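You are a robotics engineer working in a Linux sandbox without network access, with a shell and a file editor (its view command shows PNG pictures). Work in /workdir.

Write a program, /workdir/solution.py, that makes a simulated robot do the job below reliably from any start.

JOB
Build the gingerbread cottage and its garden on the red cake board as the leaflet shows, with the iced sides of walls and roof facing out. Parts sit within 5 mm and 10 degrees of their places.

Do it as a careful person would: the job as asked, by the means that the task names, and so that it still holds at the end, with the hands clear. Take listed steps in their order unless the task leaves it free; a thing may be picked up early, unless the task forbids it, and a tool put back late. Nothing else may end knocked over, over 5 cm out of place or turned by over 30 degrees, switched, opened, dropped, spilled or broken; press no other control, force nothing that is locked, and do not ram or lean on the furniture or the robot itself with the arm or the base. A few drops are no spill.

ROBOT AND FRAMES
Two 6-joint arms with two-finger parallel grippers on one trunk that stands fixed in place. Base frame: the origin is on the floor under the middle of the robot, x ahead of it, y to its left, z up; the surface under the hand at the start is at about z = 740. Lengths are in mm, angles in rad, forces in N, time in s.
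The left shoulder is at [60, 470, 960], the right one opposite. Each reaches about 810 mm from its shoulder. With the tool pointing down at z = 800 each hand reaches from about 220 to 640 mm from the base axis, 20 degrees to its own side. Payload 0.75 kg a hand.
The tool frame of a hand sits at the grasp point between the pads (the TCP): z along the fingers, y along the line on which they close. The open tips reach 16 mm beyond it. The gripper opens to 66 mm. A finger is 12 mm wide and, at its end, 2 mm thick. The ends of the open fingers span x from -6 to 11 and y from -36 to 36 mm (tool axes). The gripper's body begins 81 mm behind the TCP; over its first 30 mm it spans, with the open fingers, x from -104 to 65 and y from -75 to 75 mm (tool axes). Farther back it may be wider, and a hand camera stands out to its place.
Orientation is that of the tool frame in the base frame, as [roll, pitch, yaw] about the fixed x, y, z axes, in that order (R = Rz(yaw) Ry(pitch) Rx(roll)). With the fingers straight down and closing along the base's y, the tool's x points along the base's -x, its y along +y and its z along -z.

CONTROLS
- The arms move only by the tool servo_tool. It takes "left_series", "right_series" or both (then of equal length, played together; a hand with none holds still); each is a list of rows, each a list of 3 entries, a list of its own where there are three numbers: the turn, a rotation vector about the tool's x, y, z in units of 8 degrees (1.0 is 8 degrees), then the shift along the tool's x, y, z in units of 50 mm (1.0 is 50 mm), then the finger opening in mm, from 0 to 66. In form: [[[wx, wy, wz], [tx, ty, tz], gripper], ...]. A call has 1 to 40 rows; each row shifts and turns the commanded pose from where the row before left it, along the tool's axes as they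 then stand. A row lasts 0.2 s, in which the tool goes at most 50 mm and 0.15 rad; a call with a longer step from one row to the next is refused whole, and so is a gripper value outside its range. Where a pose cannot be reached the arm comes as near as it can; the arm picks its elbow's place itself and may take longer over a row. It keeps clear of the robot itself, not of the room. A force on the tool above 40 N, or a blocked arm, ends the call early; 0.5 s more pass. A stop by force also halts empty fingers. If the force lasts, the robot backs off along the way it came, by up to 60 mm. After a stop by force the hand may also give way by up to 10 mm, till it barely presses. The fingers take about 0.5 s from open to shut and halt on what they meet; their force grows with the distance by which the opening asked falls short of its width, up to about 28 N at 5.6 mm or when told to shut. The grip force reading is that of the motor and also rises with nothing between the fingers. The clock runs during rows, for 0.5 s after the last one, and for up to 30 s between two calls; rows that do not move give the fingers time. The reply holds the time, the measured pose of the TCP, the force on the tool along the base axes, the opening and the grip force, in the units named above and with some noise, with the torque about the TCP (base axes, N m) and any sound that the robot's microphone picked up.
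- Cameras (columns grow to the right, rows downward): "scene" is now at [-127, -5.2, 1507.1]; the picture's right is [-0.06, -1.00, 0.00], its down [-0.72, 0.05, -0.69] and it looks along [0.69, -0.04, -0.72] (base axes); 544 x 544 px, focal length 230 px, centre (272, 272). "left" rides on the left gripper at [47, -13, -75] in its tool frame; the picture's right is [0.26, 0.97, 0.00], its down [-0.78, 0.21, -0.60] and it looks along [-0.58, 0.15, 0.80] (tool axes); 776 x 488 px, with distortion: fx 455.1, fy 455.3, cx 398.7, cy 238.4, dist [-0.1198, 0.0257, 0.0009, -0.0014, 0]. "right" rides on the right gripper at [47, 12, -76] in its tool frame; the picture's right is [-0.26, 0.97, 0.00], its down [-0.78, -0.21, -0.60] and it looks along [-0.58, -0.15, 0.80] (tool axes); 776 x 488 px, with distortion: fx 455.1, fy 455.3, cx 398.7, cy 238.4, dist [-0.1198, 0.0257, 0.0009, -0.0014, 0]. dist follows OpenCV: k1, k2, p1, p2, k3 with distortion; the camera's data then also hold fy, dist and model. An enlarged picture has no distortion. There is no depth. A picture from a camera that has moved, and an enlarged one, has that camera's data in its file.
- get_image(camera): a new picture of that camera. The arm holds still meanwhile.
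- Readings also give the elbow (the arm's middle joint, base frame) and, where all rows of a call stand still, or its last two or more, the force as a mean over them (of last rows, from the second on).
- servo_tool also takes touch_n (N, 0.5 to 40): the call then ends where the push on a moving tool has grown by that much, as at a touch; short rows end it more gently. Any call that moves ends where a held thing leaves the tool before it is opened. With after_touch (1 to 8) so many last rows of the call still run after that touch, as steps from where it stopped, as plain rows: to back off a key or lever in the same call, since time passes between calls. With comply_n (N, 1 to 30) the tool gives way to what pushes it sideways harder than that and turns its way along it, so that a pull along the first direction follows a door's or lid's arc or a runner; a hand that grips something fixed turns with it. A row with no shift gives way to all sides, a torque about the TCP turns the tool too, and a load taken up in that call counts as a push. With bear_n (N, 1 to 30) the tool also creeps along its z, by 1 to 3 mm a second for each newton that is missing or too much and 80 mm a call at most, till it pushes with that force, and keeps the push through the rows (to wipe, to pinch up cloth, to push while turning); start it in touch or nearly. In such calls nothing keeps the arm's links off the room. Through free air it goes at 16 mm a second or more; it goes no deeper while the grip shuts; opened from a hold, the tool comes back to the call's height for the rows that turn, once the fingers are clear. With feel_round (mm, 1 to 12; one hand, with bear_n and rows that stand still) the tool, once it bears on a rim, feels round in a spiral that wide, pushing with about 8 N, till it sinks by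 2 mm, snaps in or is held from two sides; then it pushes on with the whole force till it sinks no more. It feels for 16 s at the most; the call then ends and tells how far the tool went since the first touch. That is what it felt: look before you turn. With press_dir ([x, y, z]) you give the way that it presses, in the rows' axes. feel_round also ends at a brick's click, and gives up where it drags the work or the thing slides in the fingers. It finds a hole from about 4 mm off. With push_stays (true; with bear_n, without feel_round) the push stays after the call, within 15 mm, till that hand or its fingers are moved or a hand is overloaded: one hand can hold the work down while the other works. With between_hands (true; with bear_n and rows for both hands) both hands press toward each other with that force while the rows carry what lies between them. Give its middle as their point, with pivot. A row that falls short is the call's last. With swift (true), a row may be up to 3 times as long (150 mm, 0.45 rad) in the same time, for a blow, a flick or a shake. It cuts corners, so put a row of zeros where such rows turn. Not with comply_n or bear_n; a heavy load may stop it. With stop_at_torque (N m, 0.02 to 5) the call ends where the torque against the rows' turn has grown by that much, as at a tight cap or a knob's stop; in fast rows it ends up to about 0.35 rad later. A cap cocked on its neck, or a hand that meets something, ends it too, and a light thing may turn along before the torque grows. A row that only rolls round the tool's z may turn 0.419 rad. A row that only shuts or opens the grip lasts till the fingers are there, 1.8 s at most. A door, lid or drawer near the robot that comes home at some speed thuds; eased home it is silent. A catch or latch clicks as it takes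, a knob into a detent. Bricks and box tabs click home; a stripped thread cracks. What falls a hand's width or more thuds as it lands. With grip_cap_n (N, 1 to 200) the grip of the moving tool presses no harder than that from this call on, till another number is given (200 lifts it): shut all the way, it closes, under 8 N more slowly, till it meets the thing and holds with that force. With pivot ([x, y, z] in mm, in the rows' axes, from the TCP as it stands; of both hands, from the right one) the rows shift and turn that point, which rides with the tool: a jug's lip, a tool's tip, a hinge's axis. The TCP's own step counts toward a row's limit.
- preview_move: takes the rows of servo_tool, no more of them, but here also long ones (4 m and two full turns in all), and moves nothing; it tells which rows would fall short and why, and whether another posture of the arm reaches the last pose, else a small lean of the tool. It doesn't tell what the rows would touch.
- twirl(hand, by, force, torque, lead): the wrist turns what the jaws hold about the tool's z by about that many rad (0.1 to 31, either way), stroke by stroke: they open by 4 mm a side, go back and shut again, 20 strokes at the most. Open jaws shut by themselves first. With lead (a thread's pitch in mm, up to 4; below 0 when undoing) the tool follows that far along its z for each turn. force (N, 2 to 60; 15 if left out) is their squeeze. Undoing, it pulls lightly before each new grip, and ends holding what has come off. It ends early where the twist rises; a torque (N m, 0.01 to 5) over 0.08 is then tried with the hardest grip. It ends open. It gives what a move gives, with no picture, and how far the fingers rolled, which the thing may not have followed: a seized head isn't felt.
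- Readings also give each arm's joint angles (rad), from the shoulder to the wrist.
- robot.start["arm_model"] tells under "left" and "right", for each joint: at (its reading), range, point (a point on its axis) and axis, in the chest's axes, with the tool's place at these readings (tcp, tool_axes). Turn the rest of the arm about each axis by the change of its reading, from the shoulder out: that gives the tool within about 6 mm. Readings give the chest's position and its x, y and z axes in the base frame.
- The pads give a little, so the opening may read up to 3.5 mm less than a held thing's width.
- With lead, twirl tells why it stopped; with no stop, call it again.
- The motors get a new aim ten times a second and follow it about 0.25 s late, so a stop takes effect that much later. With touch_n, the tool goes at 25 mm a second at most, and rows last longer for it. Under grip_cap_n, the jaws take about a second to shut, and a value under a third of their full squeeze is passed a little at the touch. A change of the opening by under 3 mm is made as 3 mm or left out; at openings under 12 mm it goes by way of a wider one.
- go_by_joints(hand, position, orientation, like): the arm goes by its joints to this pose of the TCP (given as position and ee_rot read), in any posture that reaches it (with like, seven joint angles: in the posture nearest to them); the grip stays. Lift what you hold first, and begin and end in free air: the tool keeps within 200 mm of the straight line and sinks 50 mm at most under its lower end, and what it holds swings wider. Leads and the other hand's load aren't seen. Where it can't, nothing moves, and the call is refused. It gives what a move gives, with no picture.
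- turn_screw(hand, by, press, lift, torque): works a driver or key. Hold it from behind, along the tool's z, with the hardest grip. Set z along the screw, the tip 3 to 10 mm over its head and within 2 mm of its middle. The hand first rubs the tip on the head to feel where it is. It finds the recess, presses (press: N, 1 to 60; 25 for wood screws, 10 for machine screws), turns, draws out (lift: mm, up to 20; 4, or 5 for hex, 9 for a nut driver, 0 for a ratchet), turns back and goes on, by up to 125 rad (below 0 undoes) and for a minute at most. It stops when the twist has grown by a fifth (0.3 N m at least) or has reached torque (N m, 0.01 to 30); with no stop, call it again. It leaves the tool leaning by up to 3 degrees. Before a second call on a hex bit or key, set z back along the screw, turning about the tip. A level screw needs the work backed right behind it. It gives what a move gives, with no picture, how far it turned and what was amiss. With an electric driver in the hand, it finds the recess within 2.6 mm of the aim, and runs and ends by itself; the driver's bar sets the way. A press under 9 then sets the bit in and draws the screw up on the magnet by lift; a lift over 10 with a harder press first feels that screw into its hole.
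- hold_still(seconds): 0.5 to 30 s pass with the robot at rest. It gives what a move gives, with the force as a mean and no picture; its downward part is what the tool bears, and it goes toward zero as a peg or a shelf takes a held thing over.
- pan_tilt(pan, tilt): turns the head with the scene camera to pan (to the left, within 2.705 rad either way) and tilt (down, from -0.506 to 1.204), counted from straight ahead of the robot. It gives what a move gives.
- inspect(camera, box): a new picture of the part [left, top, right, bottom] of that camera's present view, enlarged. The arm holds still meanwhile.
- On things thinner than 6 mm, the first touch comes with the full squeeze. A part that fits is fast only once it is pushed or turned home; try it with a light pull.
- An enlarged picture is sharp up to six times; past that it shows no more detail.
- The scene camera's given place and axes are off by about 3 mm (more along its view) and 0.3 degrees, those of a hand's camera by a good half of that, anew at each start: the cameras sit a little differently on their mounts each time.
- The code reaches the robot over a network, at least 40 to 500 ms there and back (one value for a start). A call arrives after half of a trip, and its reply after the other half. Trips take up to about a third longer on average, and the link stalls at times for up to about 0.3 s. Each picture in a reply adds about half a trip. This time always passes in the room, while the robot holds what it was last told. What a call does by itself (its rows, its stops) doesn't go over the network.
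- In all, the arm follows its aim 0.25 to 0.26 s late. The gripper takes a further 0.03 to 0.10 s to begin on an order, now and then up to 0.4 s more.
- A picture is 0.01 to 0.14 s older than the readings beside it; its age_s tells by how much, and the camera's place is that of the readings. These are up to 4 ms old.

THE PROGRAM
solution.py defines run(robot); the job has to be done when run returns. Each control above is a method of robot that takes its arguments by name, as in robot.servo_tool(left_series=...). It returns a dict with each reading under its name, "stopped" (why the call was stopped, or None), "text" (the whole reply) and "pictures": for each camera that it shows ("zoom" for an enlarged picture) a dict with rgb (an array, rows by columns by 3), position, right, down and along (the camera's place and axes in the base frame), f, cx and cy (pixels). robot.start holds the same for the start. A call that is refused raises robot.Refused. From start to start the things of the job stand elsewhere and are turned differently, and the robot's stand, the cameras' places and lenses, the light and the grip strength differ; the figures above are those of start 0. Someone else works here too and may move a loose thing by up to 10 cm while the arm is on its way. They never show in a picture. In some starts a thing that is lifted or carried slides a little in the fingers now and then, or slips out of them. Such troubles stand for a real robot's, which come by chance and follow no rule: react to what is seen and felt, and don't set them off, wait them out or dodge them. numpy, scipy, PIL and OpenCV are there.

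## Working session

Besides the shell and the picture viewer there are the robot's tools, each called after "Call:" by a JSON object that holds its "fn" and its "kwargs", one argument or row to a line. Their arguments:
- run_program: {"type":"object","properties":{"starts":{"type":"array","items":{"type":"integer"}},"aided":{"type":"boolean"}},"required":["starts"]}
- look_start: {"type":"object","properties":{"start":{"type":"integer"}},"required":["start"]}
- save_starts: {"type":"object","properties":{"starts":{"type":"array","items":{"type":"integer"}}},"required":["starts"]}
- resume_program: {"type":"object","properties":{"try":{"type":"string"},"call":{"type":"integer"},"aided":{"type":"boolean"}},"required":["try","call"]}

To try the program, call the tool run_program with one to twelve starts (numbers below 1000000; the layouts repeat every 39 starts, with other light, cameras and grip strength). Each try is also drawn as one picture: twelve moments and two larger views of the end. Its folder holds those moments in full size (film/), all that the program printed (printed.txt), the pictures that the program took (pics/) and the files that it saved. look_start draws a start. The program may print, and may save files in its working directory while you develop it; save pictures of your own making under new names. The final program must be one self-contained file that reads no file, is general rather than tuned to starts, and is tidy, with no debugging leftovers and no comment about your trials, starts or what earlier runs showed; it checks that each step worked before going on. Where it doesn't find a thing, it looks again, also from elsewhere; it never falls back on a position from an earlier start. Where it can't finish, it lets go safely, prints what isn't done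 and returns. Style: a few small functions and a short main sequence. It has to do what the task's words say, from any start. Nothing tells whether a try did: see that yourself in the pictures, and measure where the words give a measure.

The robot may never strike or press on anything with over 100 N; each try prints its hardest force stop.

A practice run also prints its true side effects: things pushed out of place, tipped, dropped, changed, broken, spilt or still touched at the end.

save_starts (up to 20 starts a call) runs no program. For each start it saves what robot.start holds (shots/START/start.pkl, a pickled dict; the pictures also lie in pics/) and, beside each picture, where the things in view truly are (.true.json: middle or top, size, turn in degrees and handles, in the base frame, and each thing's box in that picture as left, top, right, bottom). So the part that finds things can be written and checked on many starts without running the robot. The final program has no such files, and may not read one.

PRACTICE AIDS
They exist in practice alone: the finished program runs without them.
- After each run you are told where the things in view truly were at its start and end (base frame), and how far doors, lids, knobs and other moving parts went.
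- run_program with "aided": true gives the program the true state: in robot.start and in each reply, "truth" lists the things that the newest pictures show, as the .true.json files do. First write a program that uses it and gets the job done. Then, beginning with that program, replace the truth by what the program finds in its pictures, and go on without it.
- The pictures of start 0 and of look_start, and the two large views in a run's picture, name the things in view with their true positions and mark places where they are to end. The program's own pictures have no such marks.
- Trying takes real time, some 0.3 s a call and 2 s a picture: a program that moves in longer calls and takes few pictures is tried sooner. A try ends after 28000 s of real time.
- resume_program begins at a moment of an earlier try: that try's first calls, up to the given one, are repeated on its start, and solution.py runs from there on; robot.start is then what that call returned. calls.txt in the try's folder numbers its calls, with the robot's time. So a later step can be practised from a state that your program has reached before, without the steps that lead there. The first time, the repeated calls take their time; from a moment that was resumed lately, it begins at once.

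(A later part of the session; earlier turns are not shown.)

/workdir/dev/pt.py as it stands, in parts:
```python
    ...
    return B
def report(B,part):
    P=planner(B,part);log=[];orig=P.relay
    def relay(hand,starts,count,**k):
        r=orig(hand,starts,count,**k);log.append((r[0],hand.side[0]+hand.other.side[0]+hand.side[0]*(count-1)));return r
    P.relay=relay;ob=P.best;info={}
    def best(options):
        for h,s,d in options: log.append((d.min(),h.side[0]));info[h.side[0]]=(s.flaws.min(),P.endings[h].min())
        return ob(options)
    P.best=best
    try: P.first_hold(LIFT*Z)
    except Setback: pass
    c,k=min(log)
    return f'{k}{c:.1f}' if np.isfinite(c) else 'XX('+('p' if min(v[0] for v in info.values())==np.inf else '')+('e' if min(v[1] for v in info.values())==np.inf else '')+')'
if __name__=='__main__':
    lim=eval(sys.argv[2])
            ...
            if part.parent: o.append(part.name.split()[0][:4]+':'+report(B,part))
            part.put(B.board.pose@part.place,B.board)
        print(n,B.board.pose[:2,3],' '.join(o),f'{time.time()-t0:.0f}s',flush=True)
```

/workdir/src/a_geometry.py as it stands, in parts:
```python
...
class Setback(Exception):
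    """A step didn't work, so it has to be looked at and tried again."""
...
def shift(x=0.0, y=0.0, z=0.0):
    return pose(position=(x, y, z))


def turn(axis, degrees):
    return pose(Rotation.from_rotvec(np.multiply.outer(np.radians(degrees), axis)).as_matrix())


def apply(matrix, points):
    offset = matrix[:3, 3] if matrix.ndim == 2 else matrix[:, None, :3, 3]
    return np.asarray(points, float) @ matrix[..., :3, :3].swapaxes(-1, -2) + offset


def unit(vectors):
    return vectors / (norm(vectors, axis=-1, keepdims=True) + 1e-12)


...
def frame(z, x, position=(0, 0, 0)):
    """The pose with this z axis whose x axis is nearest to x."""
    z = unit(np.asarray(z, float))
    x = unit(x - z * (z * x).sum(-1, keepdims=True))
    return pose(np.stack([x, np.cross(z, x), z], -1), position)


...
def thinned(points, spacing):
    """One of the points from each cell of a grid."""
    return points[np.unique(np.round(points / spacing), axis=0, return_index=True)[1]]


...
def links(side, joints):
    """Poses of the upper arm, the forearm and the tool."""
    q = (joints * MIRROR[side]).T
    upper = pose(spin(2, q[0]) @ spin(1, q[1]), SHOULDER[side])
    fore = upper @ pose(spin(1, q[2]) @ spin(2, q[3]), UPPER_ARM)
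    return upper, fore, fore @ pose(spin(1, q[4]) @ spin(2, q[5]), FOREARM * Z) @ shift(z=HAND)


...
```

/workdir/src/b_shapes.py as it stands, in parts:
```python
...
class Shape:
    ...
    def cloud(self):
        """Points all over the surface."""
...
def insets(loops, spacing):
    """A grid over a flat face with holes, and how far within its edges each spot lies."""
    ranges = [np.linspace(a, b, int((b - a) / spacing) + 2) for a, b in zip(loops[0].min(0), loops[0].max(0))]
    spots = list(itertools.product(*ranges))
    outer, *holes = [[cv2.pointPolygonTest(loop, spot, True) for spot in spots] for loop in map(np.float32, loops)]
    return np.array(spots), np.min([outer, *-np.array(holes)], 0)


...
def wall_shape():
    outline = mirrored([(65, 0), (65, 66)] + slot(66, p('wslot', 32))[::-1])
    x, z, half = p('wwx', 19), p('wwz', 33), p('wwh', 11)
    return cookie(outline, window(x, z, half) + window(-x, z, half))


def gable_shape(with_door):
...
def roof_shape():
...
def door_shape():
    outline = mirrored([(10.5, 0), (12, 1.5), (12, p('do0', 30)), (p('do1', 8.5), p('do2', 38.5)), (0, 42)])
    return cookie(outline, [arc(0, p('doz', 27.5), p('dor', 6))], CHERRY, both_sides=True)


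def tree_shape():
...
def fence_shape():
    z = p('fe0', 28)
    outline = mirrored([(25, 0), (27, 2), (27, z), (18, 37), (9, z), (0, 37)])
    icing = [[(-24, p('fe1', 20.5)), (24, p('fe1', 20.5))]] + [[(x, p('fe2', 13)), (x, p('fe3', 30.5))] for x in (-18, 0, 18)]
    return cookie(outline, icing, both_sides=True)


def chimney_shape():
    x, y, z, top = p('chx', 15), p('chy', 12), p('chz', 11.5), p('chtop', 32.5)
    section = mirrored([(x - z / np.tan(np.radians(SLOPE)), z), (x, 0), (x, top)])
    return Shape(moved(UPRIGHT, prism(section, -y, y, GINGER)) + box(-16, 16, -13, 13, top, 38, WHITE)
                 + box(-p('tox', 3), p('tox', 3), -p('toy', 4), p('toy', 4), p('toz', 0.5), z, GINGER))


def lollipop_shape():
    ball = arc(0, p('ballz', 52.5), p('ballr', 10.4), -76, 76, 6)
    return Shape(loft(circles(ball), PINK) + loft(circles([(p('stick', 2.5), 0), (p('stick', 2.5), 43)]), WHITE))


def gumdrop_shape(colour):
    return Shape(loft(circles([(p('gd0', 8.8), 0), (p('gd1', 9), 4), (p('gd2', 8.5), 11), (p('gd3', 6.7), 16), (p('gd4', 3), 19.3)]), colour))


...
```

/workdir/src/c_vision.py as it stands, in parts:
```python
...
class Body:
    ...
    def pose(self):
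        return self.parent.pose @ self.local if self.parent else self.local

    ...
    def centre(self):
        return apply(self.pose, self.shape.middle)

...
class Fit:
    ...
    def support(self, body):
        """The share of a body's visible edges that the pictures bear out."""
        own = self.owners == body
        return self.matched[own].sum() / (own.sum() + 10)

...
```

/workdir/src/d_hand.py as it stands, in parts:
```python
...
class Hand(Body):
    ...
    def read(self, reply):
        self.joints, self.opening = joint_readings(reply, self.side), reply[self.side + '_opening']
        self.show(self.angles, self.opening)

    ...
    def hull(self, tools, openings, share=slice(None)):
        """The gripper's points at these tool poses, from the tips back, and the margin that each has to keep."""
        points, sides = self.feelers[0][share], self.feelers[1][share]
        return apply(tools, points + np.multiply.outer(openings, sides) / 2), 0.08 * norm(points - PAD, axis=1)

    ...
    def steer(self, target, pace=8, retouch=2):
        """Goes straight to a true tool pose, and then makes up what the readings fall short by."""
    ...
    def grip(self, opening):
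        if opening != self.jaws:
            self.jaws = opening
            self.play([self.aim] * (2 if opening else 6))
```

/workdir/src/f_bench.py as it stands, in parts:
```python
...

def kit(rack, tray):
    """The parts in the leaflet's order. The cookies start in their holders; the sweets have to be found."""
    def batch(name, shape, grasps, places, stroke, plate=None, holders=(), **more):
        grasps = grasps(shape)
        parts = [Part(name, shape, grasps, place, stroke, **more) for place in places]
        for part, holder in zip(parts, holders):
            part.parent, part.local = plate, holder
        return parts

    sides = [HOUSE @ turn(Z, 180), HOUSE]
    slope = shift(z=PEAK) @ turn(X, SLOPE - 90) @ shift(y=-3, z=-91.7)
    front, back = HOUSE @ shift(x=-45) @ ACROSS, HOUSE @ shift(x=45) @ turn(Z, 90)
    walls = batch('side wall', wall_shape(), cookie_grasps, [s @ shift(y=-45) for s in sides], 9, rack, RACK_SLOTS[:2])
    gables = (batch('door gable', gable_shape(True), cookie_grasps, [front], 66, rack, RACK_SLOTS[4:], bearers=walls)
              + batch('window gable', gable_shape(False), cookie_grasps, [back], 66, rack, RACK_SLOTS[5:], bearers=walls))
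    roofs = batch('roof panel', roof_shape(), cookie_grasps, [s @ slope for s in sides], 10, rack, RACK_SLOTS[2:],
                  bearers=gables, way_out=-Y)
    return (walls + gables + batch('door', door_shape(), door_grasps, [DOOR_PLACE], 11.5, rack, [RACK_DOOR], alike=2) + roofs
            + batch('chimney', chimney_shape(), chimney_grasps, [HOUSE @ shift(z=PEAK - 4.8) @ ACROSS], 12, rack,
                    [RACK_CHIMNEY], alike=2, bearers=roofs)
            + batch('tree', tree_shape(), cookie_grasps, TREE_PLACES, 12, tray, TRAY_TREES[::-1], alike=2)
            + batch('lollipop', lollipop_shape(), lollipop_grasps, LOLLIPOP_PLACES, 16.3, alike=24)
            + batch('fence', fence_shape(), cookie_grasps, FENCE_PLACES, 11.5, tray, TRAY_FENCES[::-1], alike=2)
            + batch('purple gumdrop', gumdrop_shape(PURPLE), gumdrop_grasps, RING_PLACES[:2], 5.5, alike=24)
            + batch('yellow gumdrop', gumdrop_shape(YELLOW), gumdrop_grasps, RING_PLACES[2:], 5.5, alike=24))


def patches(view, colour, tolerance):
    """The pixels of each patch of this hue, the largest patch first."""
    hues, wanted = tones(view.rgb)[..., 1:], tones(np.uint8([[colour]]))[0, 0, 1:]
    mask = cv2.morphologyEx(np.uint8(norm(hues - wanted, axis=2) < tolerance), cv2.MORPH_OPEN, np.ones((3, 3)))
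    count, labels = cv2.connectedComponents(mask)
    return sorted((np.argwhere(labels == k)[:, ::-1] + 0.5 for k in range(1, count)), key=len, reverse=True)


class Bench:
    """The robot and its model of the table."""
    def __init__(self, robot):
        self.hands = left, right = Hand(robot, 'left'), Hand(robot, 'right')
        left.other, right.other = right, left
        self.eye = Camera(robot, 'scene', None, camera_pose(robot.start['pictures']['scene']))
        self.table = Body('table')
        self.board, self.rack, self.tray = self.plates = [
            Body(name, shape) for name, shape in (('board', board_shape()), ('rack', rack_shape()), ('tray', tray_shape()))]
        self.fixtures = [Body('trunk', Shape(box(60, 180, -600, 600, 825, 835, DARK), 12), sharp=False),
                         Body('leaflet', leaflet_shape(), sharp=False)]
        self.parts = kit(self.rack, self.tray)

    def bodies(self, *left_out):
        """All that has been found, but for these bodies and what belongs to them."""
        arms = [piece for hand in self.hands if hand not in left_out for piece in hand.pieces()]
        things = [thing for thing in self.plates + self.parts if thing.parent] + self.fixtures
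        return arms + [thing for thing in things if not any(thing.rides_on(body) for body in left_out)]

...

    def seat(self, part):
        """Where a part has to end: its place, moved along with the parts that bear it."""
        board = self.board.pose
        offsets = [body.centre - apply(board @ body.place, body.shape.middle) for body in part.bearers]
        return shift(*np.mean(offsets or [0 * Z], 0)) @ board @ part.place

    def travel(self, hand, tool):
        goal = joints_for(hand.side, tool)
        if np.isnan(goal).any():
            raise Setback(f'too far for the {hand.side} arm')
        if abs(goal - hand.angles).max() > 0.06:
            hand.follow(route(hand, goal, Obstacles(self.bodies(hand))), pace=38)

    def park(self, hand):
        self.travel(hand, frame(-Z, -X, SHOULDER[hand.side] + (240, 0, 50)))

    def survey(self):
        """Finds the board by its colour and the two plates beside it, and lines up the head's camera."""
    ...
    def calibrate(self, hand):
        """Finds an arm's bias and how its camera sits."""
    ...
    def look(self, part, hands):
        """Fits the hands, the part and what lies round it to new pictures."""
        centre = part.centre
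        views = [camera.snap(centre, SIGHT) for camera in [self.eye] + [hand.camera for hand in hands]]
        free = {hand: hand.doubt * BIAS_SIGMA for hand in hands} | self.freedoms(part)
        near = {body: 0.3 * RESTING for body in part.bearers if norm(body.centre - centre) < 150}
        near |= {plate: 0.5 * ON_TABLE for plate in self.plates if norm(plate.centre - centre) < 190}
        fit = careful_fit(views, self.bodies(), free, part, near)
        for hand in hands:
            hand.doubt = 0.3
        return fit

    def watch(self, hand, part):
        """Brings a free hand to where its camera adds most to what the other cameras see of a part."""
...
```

```bash
cd /workdir && python - <<'E'
import json
P=json.load(open('dev/params.json'));P.update(fz4=16.8,fi0=0,fi1=1.6);json.dump(P,open('dev/params.json','w'))
E
cat > src/e_plan.py <<'E'


# ---------------------------------------------------------------- parts and their grasps

Grasps = namedtuple('Grasps', 'tools widths flaws')
Hold = namedtuple('Hold', 'hand tool width')
Plan = namedtuple('Plan', 'cost hold meeting taker', defaults=(None, None, None))
GAPE, STANDOFF, LIFT, HOVER = 16, 55, 45, 30
DETOUR = 3


def pinches(shape, spots, closing, width, flaws=0.0, rolls=(0,)):
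    """Tool poses in a part's frame that pinch it at these spots, from all sides."""
    leans = turn(closing, np.arange(0, 360, 15))[:, None] @ frame(-Z, np.cross(Z, closing)) @ turn(Z, rolls)
    leans = leans.reshape(-1, 4, 4) @ shift(*-PAD)
    tools = np.concatenate([shift(*spot) @ leans for spot in spots])
    flaws = np.repeat(flaws + norm(np.array(spots) - shape.middle, axis=1) / 80, len(leans))
    x, y, z = abs(apply(inv(tools), thinned(shape.cloud, 4)) - PAD + 90 * Z).transpose(2, 0, 1)
    between = (x < 38 - z / 3) & (z < 96)
    fits = np.where(between, (z > 62) & (y < width / 2 + 1.2), z > 26).all(1)
    return Grasps(tools[fits], np.full(fits.sum(), width), flaws[fits])


def joined(*grasps):
    return Grasps(*map(np.concatenate, zip(*grasps)))


def cookie_grasps(shape):
    spots, inset = insets([loop[:, ::2] for loop in shape.faces[0][0]], 1)
    rings = [thinned(spots[abs(inset - depth) < 0.6], 3 + shape.radius / 5) for depth in (5, 9, 14)]
    return joined(*[pinches(shape, np.insert(ring, 1, 0, 1), Y, 6, flaw, rolls=(0, 180))
                    for ring, flaw in zip(rings, (0.7, 0.2, 0)) if len(ring)])


def chimney_grasps(shape):
    spots = np.array([(0, 0, 24), (0, 0, 28), (6, 0, 25), (-6, 0, 25)])
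    return joined(pinches(shape, spots, Y, 25), pinches(shape, spots[:, [1, 0, 2]], X, 31))


def lollipop_grasps(shape):
    ball = [pinches(shape, [52.5 * Z], unit(Y + slant * Z), 21, abs(slant)) for slant in (0, 0.4, -0.4)]
    return joined(*ball, pinches(shape, [28 * Z], Y, 5, 0.3))


def gumdrop_grasps(shape):
    return pinches(shape, [9 * Z, 11.5 * Z, 14 * Z], Y, 17.5, np.array([0, 0.1, 0.4]))


class Site(Body):
    """Where a part can be put, with the length and direction of the way in and the parts that bear it there."""

    def __init__(self, plate, local, stroke, way_out=Z, bearers=()):
        super().__init__('site', None, plate, local)
        self.stroke, self.way_out, self.bearers = stroke, way_out, bearers

    def seat(self, height=0):
        """The part's pose at this height over its seat, which moves along with the bearers."""
        offsets = [body.centre - apply(body.site.pose, body.shape.middle) for body in self.bearers]
        return shift(*np.mean(offsets or [0 * Z], 0)) @ self.pose @ shift(*height * self.way_out)


class Part(Body):
    """A part with its site, holders where it can change hands, and the turns that leave it alike."""

    def __init__(self, name, shape, grasps, site, stopovers=(), alike=1):
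        super().__init__(name, shape)
        self.grasps, self.site, self.stopovers = grasps, site, stopovers
        self.turns = turn(Z, np.arange(alike) * 360 / alike)


# ---------------------------------------------------------------- planning

class Obstacles:
    def __init__(self, bodies):
        points = np.concatenate([apply(body.pose, body.shape.cloud) for body in bodies])
        self.tree = cKDTree(points, 32, balanced_tree=False)

    def room(self, points, margins, most=12):
        """The least room, up to the most that matters, that sets of points have beyond their margins."""
        distances = self.tree.query(points, eps=0.1, distance_upper_bound=most + np.max(margins))[0]
        return (np.minimum(distances, points[..., 2] - TABLE) - margins).min(-1).clip(max=most)


def crowding(room, least):
    return np.where(room > least, 1.5 * (1 - room / 12) ** 2, np.inf)


def access(hand, poses, grasps, way_out, obstacles, least=2.5):
    """For each pose of a part and each grasp, the cost of getting the fingers there and of taking the way out."""
    tools = poses[:, None] @ grasps.tools
    costs = np.max([hand.strain(t) for t in (tools, tools @ shift(z=-STANDOFF), shift(*way_out) @ tools)], 0)
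    rooms, widths = np.full((2,) + costs.shape, 12.0), np.broadcast_to(grasps.widths, costs.shape)
    stations = [(0, shift(*2 * unit(way_out)) @ tools, 0), (0, tools, GAPE),
                (1, tools @ shift(z=-25), GAPE), (1, shift(*22 * unit(way_out)) @ tools, 0)]
    for share in (slice(0, 24), slice(24, None, 9), slice(25, None, 2)):
        for k, station, gape in stations:
            live = np.isfinite(costs) & (rooms.min(0) > least)
            if live.any():
                room = obstacles.room(*hand.hull(station[live], widths[live] + gape, share))
                rooms[k, live] = np.minimum(rooms[k, live], room)
    return costs + crowding(rooms, least).mean(0) + grasps.flaws


def favoured(costs, count):
    """Draws indices, those with low costs most often."""
    odds = np.exp((costs.min() - costs) / 0.5)
    return RANDOM.choice(len(costs), count, p=odds / odds.sum())


def cheapest(plans):
    return min(plans, key=lambda plan: plan.cost)


class Planner:
    """Finds the holds by which a part gets to a site: one hold, or several with hand-overs between."""

    def __init__(self, part, site, hands, obstacles, meeting):
        self.part, self.site, self.hands, self.obstacles, self.meeting = part, site, hands, obstacles, meeting

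    def seating(self, hand, grasps, least=2.5):
        seat = self.site.seat()
        way_out = (self.site.seat(self.site.stroke + HOVER) - seat)[:3, 3]
        return access(hand, seat @ self.part.turns, grasps, way_out, self.obstacles, least)

    @cached_property
    def endings(self):
        return {hand: self.seating(hand, self.part.grasps).min(0) for hand in self.hands}

    def from_rest(self, where, way_out):
        options, grasps = [], self.part.grasps
        for hand in self.hands:
            costs = access(hand, where @ self.part.turns, grasps, way_out, self.obstacles)
            starts = Grasps(self.part.turns[costs.argmin(0)] @ grasps.tools, grasps.widths, costs.min(0))
            options.append((hand, starts, starts.flaws + self.endings[hand]))
        return self.best(options)

    def from_hold(self, hold):
        """A plan from the present hold. Where it has no hand-over, its tool is turned to suit the seat."""
        start = Grasps(hold.tool[None], np.array([hold.width]), np.zeros(1))
        costs = self.seating(hold.hand, start, least=0.5)
        return self.best([(hold.hand, start._replace(tools=self.part.turns[costs.argmin()] @ start.tools), costs.min(0))])

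    def best(self, options):
        plans = [Plan(direct.min(), Hold(hand, starts.tools[direct.argmin()], starts.widths[direct.argmin()]))
                 for hand, starts, direct in options]
        for count, (hand, starts, _) in itertools.product((1, 2), options):
            if cheapest(plans).cost > DETOUR * count + starts.flaws.min() + 1:
                plans.append(self.relay(hand, starts, count))
        return cheapest(plans)

    def relay(self, hand, starts, count, tries=2500):
        """The best of many random chains of holds with this many hand-overs."""
        grasps, hands, best = self.part.grasps, [hand, hand.other, hand][:count + 1], Plan(np.inf)
        prices = [starts.flaws] + [grasps.flaws] * (count - 1) + [self.endings[hands[-1]]]
        if not all(np.isfinite(price).any() for price in prices):
            return best
        picks = [favoured(price, tries) for price in prices]
        tools = [starts.tools[picks[0]]] + [RANDOM.choice(self.part.turns, tries) @ grasps.tools[k] for k in picks[1:]]
        widths = [starts.widths[picks[0]]] + [grasps.widths[k] for k in picks[1:]]
        meetings, strains = zip(*[self.meet(hands[k], inv(tools[k]) @ tools[k + 1]) for k in range(count)])
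        costs = DETOUR * count + sum(strains) + sum(price[k] for price, k in zip(prices, picks))
        for n in np.argsort(costs)[:700]:
            if costs[n] + 0.3 >= best.cost:
                break
            holds = [Hold(hands[k], tools[k][n], widths[k][n]) for k in range(count + 1)]
            cost = costs[n] + sum(self.closeness(meetings[k][n], *holds[k:k + 2]) for k in range(count))
            best = cheapest([best, Plan(cost, holds[0], meetings[0][n], holds[1])])
        return best

    def meet(self, giver, offsets):
        """For each offset from the giving to the taking tool, the giver's easiest pose and the strain there."""
        pool = pose(Rotation.random(3000, RANDOM).as_matrix(), self.meeting)
        own = giver.strain(pool) + (pool[:, 2, 2] + 0.4).clip(0)
        choices = favoured(own, (len(offsets), 30))
        takers = pool[choices] @ offsets[:, None]
        strain = np.maximum(giver.other.strain(takers), giver.other.strain(takers @ shift(z=-STANDOFF)))
        strain += own[choices] + (takers[..., 2, 2] + 0.4).clip(0) + 3 * (offsets[:, None, 2, 2] - 0.2).clip(0)
        return pool[choices[np.arange(len(offsets)), strain.argmin(1)]], strain.min(1)

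    def closeness(self, meeting, giver, taker):
        """The cost of two grippers' nearness to each other and to other things at a hand-over."""
        given, margins = giver.hand.hull(meeting, giver.width + GAPE / 2)
        taken, _ = taker.hand.hull(meeting @ inv(giver.tool) @ taker.tool, taker.width + GAPE / 2)
        room = (cKDTree(given).query(taken, distance_upper_bound=30)[0] - margins).min().clip(max=12)
        if room > 4 and self.obstacles.room(np.stack([given, taken]), margins + 15).min() > 0:
            return crowding(room, 4)
        return np.inf


def sweep(corners):
    """Closely spaced joint angles along a path through these corners."""
    levers = np.array([600, 600, 450, 250, 250, 150])
    return np.concatenate([np.linspace(a, b, int(norm((b - a) * levers) / 15) + 2)[1:]
                           for a, b in zip(corners, corners[1:])])


def route(hand, goal, obstacles):
    """A path to these true joint angles that keeps the gripper, the forearm and the load clear."""
    points, margins = hand.hull(np.eye(4), hand.opening)
    if hand.load:
        load = apply(inv(hand.pose) @ hand.load.pose, thinned(hand.load.shape.cloud, 7))
        points, margins = np.vstack([points, load]), np.append(margins, np.full(len(load), 2))
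    bone = np.outer(np.linspace(0, FOREARM, 9), Z)
    margins = np.append(margins, np.full(len(bone), 30))

    def room(angles):
        _, fore, tool = links(hand.side, angles)
        return obstacles.room(np.vstack([apply(tool, points), apply(fore, bone)]), margins, 26)

    start, at_start, at_goal = hand.angles, room(hand.angles), room(goal)
    for attempt in range(400):
        lifts = RANDOM.uniform(0, min(0.05 * attempt, 0.7), (2, 1)) * np.eye(6)[1]
        vias = np.array([start, goal]) - lifts + RANDOM.normal(size=(2, 6)) * (attempt > 12) * RANDOM.uniform(0, 0.3)
        path = sweep([start, *vias.clip(np.minimum(LOWEST, goal), np.maximum(HIGHEST, goal)), goal])
        steps = np.arange(len(path))
        need = np.minimum(at_start - 4 + 2 * steps, at_goal - 4 + 2 * steps[::-1]).clip(max=25 - attempt / 30)
        if all(room(path[k]) >= need[k] for k in RANDOM.permutation(steps)):
            return path
    raise Setback(f'no free way for the {hand.side} arm')
E
python - <<'E'
f='/workdir/src/f_bench.py';s=open(f).read()
i=s.index("def kit(");j=s.index("def patches")
s=s[:i]+'''def kit(board, rack, tray):
    """The parts in the leaflet's order. The cookies start in their holders; the sweets have to be found."""
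    def batch(name, shape, grasps, sites, plate=None, holders=(), **more):
        grasps = grasps(shape)
        parts = [Part(name, shape, grasps, site, **more) for site in sites]
        for part, holder in zip(parts, holders):
            part.parent, part.local = plate, holder
        return parts

    def sites(places, stroke, plate=board, **more):
        return [Site(plate, place, stroke, **more) for place in places]

    sides, ends = HOUSE @ turn(Z, [180, 0]), HOUSE @ turn(Z, [-90, 90]) @ shift(y=-45)
    slopes = sides @ shift(z=PEAK) @ turn(X, SLOPE - 90) @ shift(y=-3, z=-91.7)
    slots, cones, rings = sites(FENCE_PLACES, 11.5), sites(TRAY_CONES, 16.3, tray), sites(TRAY_RINGS, 4, tray)
    walls = batch('side wall', wall_shape(), cookie_grasps, sites(sides @ shift(y=-45), 9), rack, RACK_SLOTS[:2])
    front, back = sites(ends, 66, bearers=walls)
    gables = (batch('door gable', gable_shape(True), cookie_grasps, [front], rack, RACK_SLOTS[4:])
              + batch('window gable', gable_shape(False), cookie_grasps, [back], rack, RACK_SLOTS[5:]))
    door = batch('door', door_shape(), cookie_grasps, sites([DOOR_PLACE], 11.5), rack, [RACK_DOOR],
                 stopovers=slots, alike=2)
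    roofs = batch('roof panel', roof_shape(), cookie_grasps, sites(slopes, 10, way_out=-Y, bearers=gables),
                  rack, RACK_SLOTS[2:])
    ridge = sites([HOUSE @ shift(z=PEAK - 4.8) @ ACROSS], 12, bearers=roofs)
    return (walls + gables + door + roofs
            + batch('chimney', chimney_shape(), chimney_grasps, ridge, rack, [RACK_CHIMNEY], alike=2)
            + batch('tree', tree_shape(), cookie_grasps, sites(TREE_PLACES, 12), tray, TRAY_TREES[::-1],
                    stopovers=slots, alike=2)
            + batch('lollipop', lollipop_shape(), lollipop_grasps, sites(LOLLIPOP_PLACES, 16.3), stopovers=cones, alike=18)
            + batch('fence', fence_shape(), cookie_grasps, slots, tray, TRAY_FENCES[::-1], stopovers=slots, alike=2)
            + batch('purple gumdrop', gumdrop_shape(PURPLE), gumdrop_grasps, sites(RING_PLACES[:2], 5.5),
                    stopovers=rings, alike=18)
            + batch('yellow gumdrop', gumdrop_shape(YELLOW), gumdrop_grasps, sites(RING_PLACES[2:], 5.5),
                    stopovers=rings, alike=18))


'''+s[j:]
s=s.replace("kit(self.rack, self.tray)","kit(*self.plates)")
i=s.index("    def seat(self");j=s.index("    def travel")
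s=s[:i]+'''    def is_free(self, site):
        return all(norm((part.pose - site.pose)[:3, 3]) > 25 for part in self.parts if part.parent)

    def plan(self, part, site):
        """The best way to get a part to a site, or else to a stopover on the way there."""
        hand, obstacles = self.holder(part), Obstacles(self.bodies(part, *self.hands))

        def planner(site):
            return Planner(part, site, self.hands, obstacles, (self.board.centre[0] - 90, 0, 950))

        def leg(planner):
            if hand:
                return planner.from_hold(Hold(hand, inv(part.pose) @ hand.pose, hand.width))
            return planner.from_rest(part.pose, self.way_out(part))

        last = planner(site)
        plan = leg(last)
        options = [(plan.cost, plan, site)]
        for stop in filter(self.is_free, part.stopovers):
            if min(cost for cost, *_ in options) > 2 * DETOUR + 1:
                plan = leg(planner(stop))
                options.append((plan.cost + DETOUR + last.from_rest(stop.pose, LIFT * Z).cost, plan, stop))
        cost, plan, site = min(options, key=lambda option: option[0])
        if not np.isfinite(cost):
            raise Setback(f'no way to bring the {part.name} to its place')
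        return plan, site

    def way_out(self, part):
        """The straight move that frees a part from where it is."""
        site = part.site
        if norm((part.pose - site.pose)[:3, 3]) < site.stroke + 5:
            return (site.seat(site.stroke + HOVER) - site.seat())[:3, 3]
        return LIFT * Z

'''+s[j:]
s=s.replace("part.bearers if","part.site.bearers if")
open(f,'w').write(s)
E
cat > src/g_skills.py <<'E'


# ---------------------------------------------------------------- skills

def nearest(poses, to):
    return poses[gap(poses, to)[1].argmin()]


def misfit(part, target, way_out):
    """How far a part is short of a pose along its way in, and how far its foot is off that way."""
    heights = part.shape.cloud @ way_out
    foot = part.shape.cloud[heights < heights.min() + 12]
    offsets = apply(inv(target) @ part.pose, foot) - foot
    along = offsets @ way_out
    return along.max(), norm(offsets - np.outer(along, way_out), axis=1).max()


def see(bench, part, hands):
    if bench.look(part, hands).support(part) < DOUBTFUL:
        raise Setback(f'the {part.name} is not where it was thought to be')


def take(bench, part, hold, onlookers=()):
    """Brings open fingers round a part by sight and shuts them."""
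    hand = hold.hand
    hand.grip(hold.width + GAPE)
    bench.travel(hand, part.pose @ hold.tool @ shift(z=-STANDOFF))
    for back in (25, 0, 0, 0):
        see(bench, part, [hand, *onlookers])
        distance, degrees = gap(hand.pose, part.pose @ hold.tool)
        if distance + degrees < 3:
            break
        hand.steer(part.pose @ hold.tool @ shift(z=-back))
    hand.grip(0)
    if not hold.width - 4 < hand.opening < hold.width + 3:
        hand.grip(hold.width + GAPE)
        raise Setback(f'the fingers missed the {part.name}')
    hand.load, hand.width, hand.pinch.local = part, hold.width, shift(*PAD)
    part.put(hand.pose @ inv(hold.tool), hand.pinch)


def let_go(hand):
    """Opens the fingers and draws them away."""
    hand.load = None
    hand.grip(hand.width + GAPE)
    hand.steer(hand.pose @ shift(z=-STANDOFF), retouch=0)


def pick_up(bench, part, hold):
    way_out = bench.way_out(part)
    take(bench, part, hold)
    hold.hand.steer(shift(*way_out) @ hold.hand.pose, retouch=0)


def hand_over(bench, part, meeting, hold):
    giver = hold.hand.other
    bench.travel(giver, meeting)
    see(bench, part, [giver])
    take(bench, part, hold, [giver])
    let_go(giver)


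def ease_in(bench, part, hold, site):
    """Lowers a part to its seat in steps, with a look and a correction at each."""
    hand = hold.hand
    twist = nearest(part.turns, hold.tool @ inv(hand.pose) @ part.pose)

    def tool_at(height):
        return site.seat(height) @ twist @ inv(part.pose) @ hand.pose

    def go_to(height, retouch):
        hand.steer(tool_at(height), pace=5, retouch=retouch)
        see(bench, part, hands)
        return misfit(part, site.seat(height) @ twist, site.way_out)

    bench.travel(hand, tool_at(site.stroke + HOVER))
    hands = bench.watch(hand.other, part) + [hand]
    see(bench, part, hands)
    for above in (15, 8, 5, 4.5, 4, 4, 4):
        if go_to(site.stroke + above, 2)[1] < 1.2 and above < 10:
            break
    for height in [*np.arange(site.stroke - 6, 2, -14), -0.3, -0.3]:
        short, aside = go_to(height, 0)
        if short > 4.5 or aside > 4:
            hand.steer(tool_at(site.stroke + HOVER), retouch=0)
            raise Setback(f'the {part.name} has caught on its way in')
        if height < 0 and short < 1.8:
            break
    part.put(part.pose, site.parent)
    let_go(hand)
    see(bench, part, hands)


def is_seated(bench, part, site):
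    middle = shift(*part.shape.middle)
    distance, degrees = gap(nearest(site.pose @ part.turns, part.pose) @ middle, part.pose @ middle)
    return not bench.holder(part) and distance < 3.5 and (degrees < 8 or len(part.turns) > 2)


def advance(bench, part, site):
    """Takes a part one stage nearer to a site."""
    holder = bench.holder(part)
    see(bench, part, [holder] if holder else [])
    plan, site = bench.plan(part, site)
    bench.park(plan.hold.hand.other)
    if not holder:
        pick_up(bench, part, plan.hold)
    elif plan.taker:
        hand_over(bench, part, plan.meeting, plan.taker._replace(tool=part_frame(part, holder, plan) @ plan.taker.tool))
    else:
        ease_in(bench, part, plan.hold, site)


def part_frame(part, holder, plan):
    return inv(part.pose) @ holder.pose @ inv(plan.hold.tool)


def install(bench, part, site):
    for _ in range(12):
        try:
            advance(bench, part, site)
        except Setback as setback:
            print(f'Trying again: {setback}.')
        if is_seated(bench, part, site):
            return True
    return False


def run(robot):
    bench = Bench(robot)
    bench.survey()
    for hand in bench.hands:
        bench.calibrate(hand)
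    for part in bench.parts:
        if part.parent and not install(bench, part, part.site):
            print(f'Not done: the {part.name}.')
            break
    for hand in bench.hands:
        bench.park(hand)
E
python - <<'E'
f='/workdir/dev/pt.py';s=open(f).read()
i=s.index("def report");j=s.index("if __name__")
s=s[:i]+'''def report(B,part):
    try: plan,site=B.plan(part,part.site)
    except Setback:
        P=Planner(part,part.site,B.hands,Obstacles(B.bodies(part,*B.hands)),None)
        pk=min(access(h,part.pose@part.turns,part.grasps,LIFT*Z,P.obstacles).min() for h in B.hands);e=min(v.min() for v in P.endings.values())
        return 'XX('+'p'*bool(pk==np.inf)+'e'*bool(e==np.inf)+')'
    return plan.hold.hand.side[0]+('>' if plan.taker else '')+('S' if site is not part.site else '')+f'{plan.cost:.1f}'
'''+s[j:].replace("B.board.pose@part.place","part.site.pose")
open(f,'w').write(s)
E
(timeout 570 python dev/pt.py "[11,17,28,21,6]" "[None]" > tmp/p1.txt 2>&1 & timeout 570 python dev/pt.py "[3,24,27,25,26]" "[None]" > tmp/p2.txt 2>&1; wait); cat tmp/p1.txt tmp/p2.txt
```

```text
11 [ 435. -135.] side:r0.5 side:l>4.6 door:l1.3 wind:l>5.2 door:l>5.9 roof:r3.3 roof:l4.5 chim:l1.4 tree:r>4.4 tree:r1.7 tree:r0.6 loll:XX(p) loll:r0.9 fenc:r0.8 fenc:r0.7 purp:r1.3 40s
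17 [435. -85.] side:r1.1 side:l>4.7 door:l0.7 wind:l>5.7 door:l>5.8 roof:r3.6 roof:l3.3 chim:l0.3 tree:r>4.1 tree:r2.7 tree:r0.6 loll:r1.1 loll:r0.9 fenc:r0.8 fenc:r0.7 purp:r1.3 30s
28 [435.  15.] side:l0.5 side:l1.0 door:l0.7 wind:l>4.8 door:l2.1 roof:l>4.8 roof:l3.3 chim:l0.2 tree:r>4.2 tree:r>4.4 tree:r0.6 loll:r>4.5 loll:r>4.9 fenc:r0.9 fenc:r0.7 purp:r1.3 30s
21 [435.  65.] side:l0.5 side:l0.5 door:l0.7 wind:l1.0 door:l2.1 roof:l3.3 roof:l3.3 chim:l0.1 tree:r>4.2 tree:r>4.3 tree:r0.6 loll:r1.4 loll:XX(p) fenc:r1.3 fenc:r0.7 purp:r>4.7 38s
6 [ 485. -135.] side:r0.5 side:l>4.7 door:l2.0 wind:XX() door:l>5.7 roof:r3.2 roof:l>4.7 chim:l>3.8 tree:XX(e) tree:r2.7 tree:r0.6 loll:r0.9 loll:r1.1 fenc:r0.7 fenc:r0.7 purp:r1.3 35s
3 [485. -85.] side:r1.1 side:l>4.5 door:l1.3 wind:XX() door:l>5.8 roof:r3.7 roof:l3.3 chim:l>4.0 tree:r>5.0 tree:r>4.1 tree:r0.6 loll:r0.8 loll:XX(p) fenc:r0.8 fenc:r0.7 purp:r1.3 40s
24 [485. -35.] side:l0.8 side:l>4.3 door:l0.7 wind:l>6.1 door:l4.0 roof:l>4.2 roof:l3.3 chim:l0.4 tree:r>4.2 tree:r>4.2 tree:r0.6 loll:r0.5 loll:r0.8 fenc:r0.9 fenc:r0.7 purp:r1.3 30s
27 [485.  65.] side:l0.5 side:l0.6 door:l0.7 wind:l>7.7 door:l2.1 roof:l3.4 roof:l3.3 chim:l0.1 tree:r>4.1 tree:r>4.3 tree:r1.0 loll:r2.5 loll:r0.9 fenc:r>4.3 fenc:r0.7 purp:r1.4 27s
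25 [ 535. -135.] side:r1.0 side:l>4.9 door:l>3.8 wind:XX(p) door:l>5.8 roof:r3.4 roof:l>5.0 chim:l>3.8 tree:XX(e) tree:r>5.6 tree:r0.6 loll:r1.0 loll:r>8.0 fenc:r0.8 fenc:r0.7 purp:XX(p) 43s
26 [535.  15.] side:l0.7 side:l4.0 door:l0.8 wind:XX(pe) door:l1.1 roof:l>4.8 roof:l3.3 chim:l0.8 tree:r>6.2 tree:r>4.4 tree:XX(e) loll:r1.2 loll:r0.9 fenc:r2.2 fenc:r0.7 purp:XX(p) 32s
```

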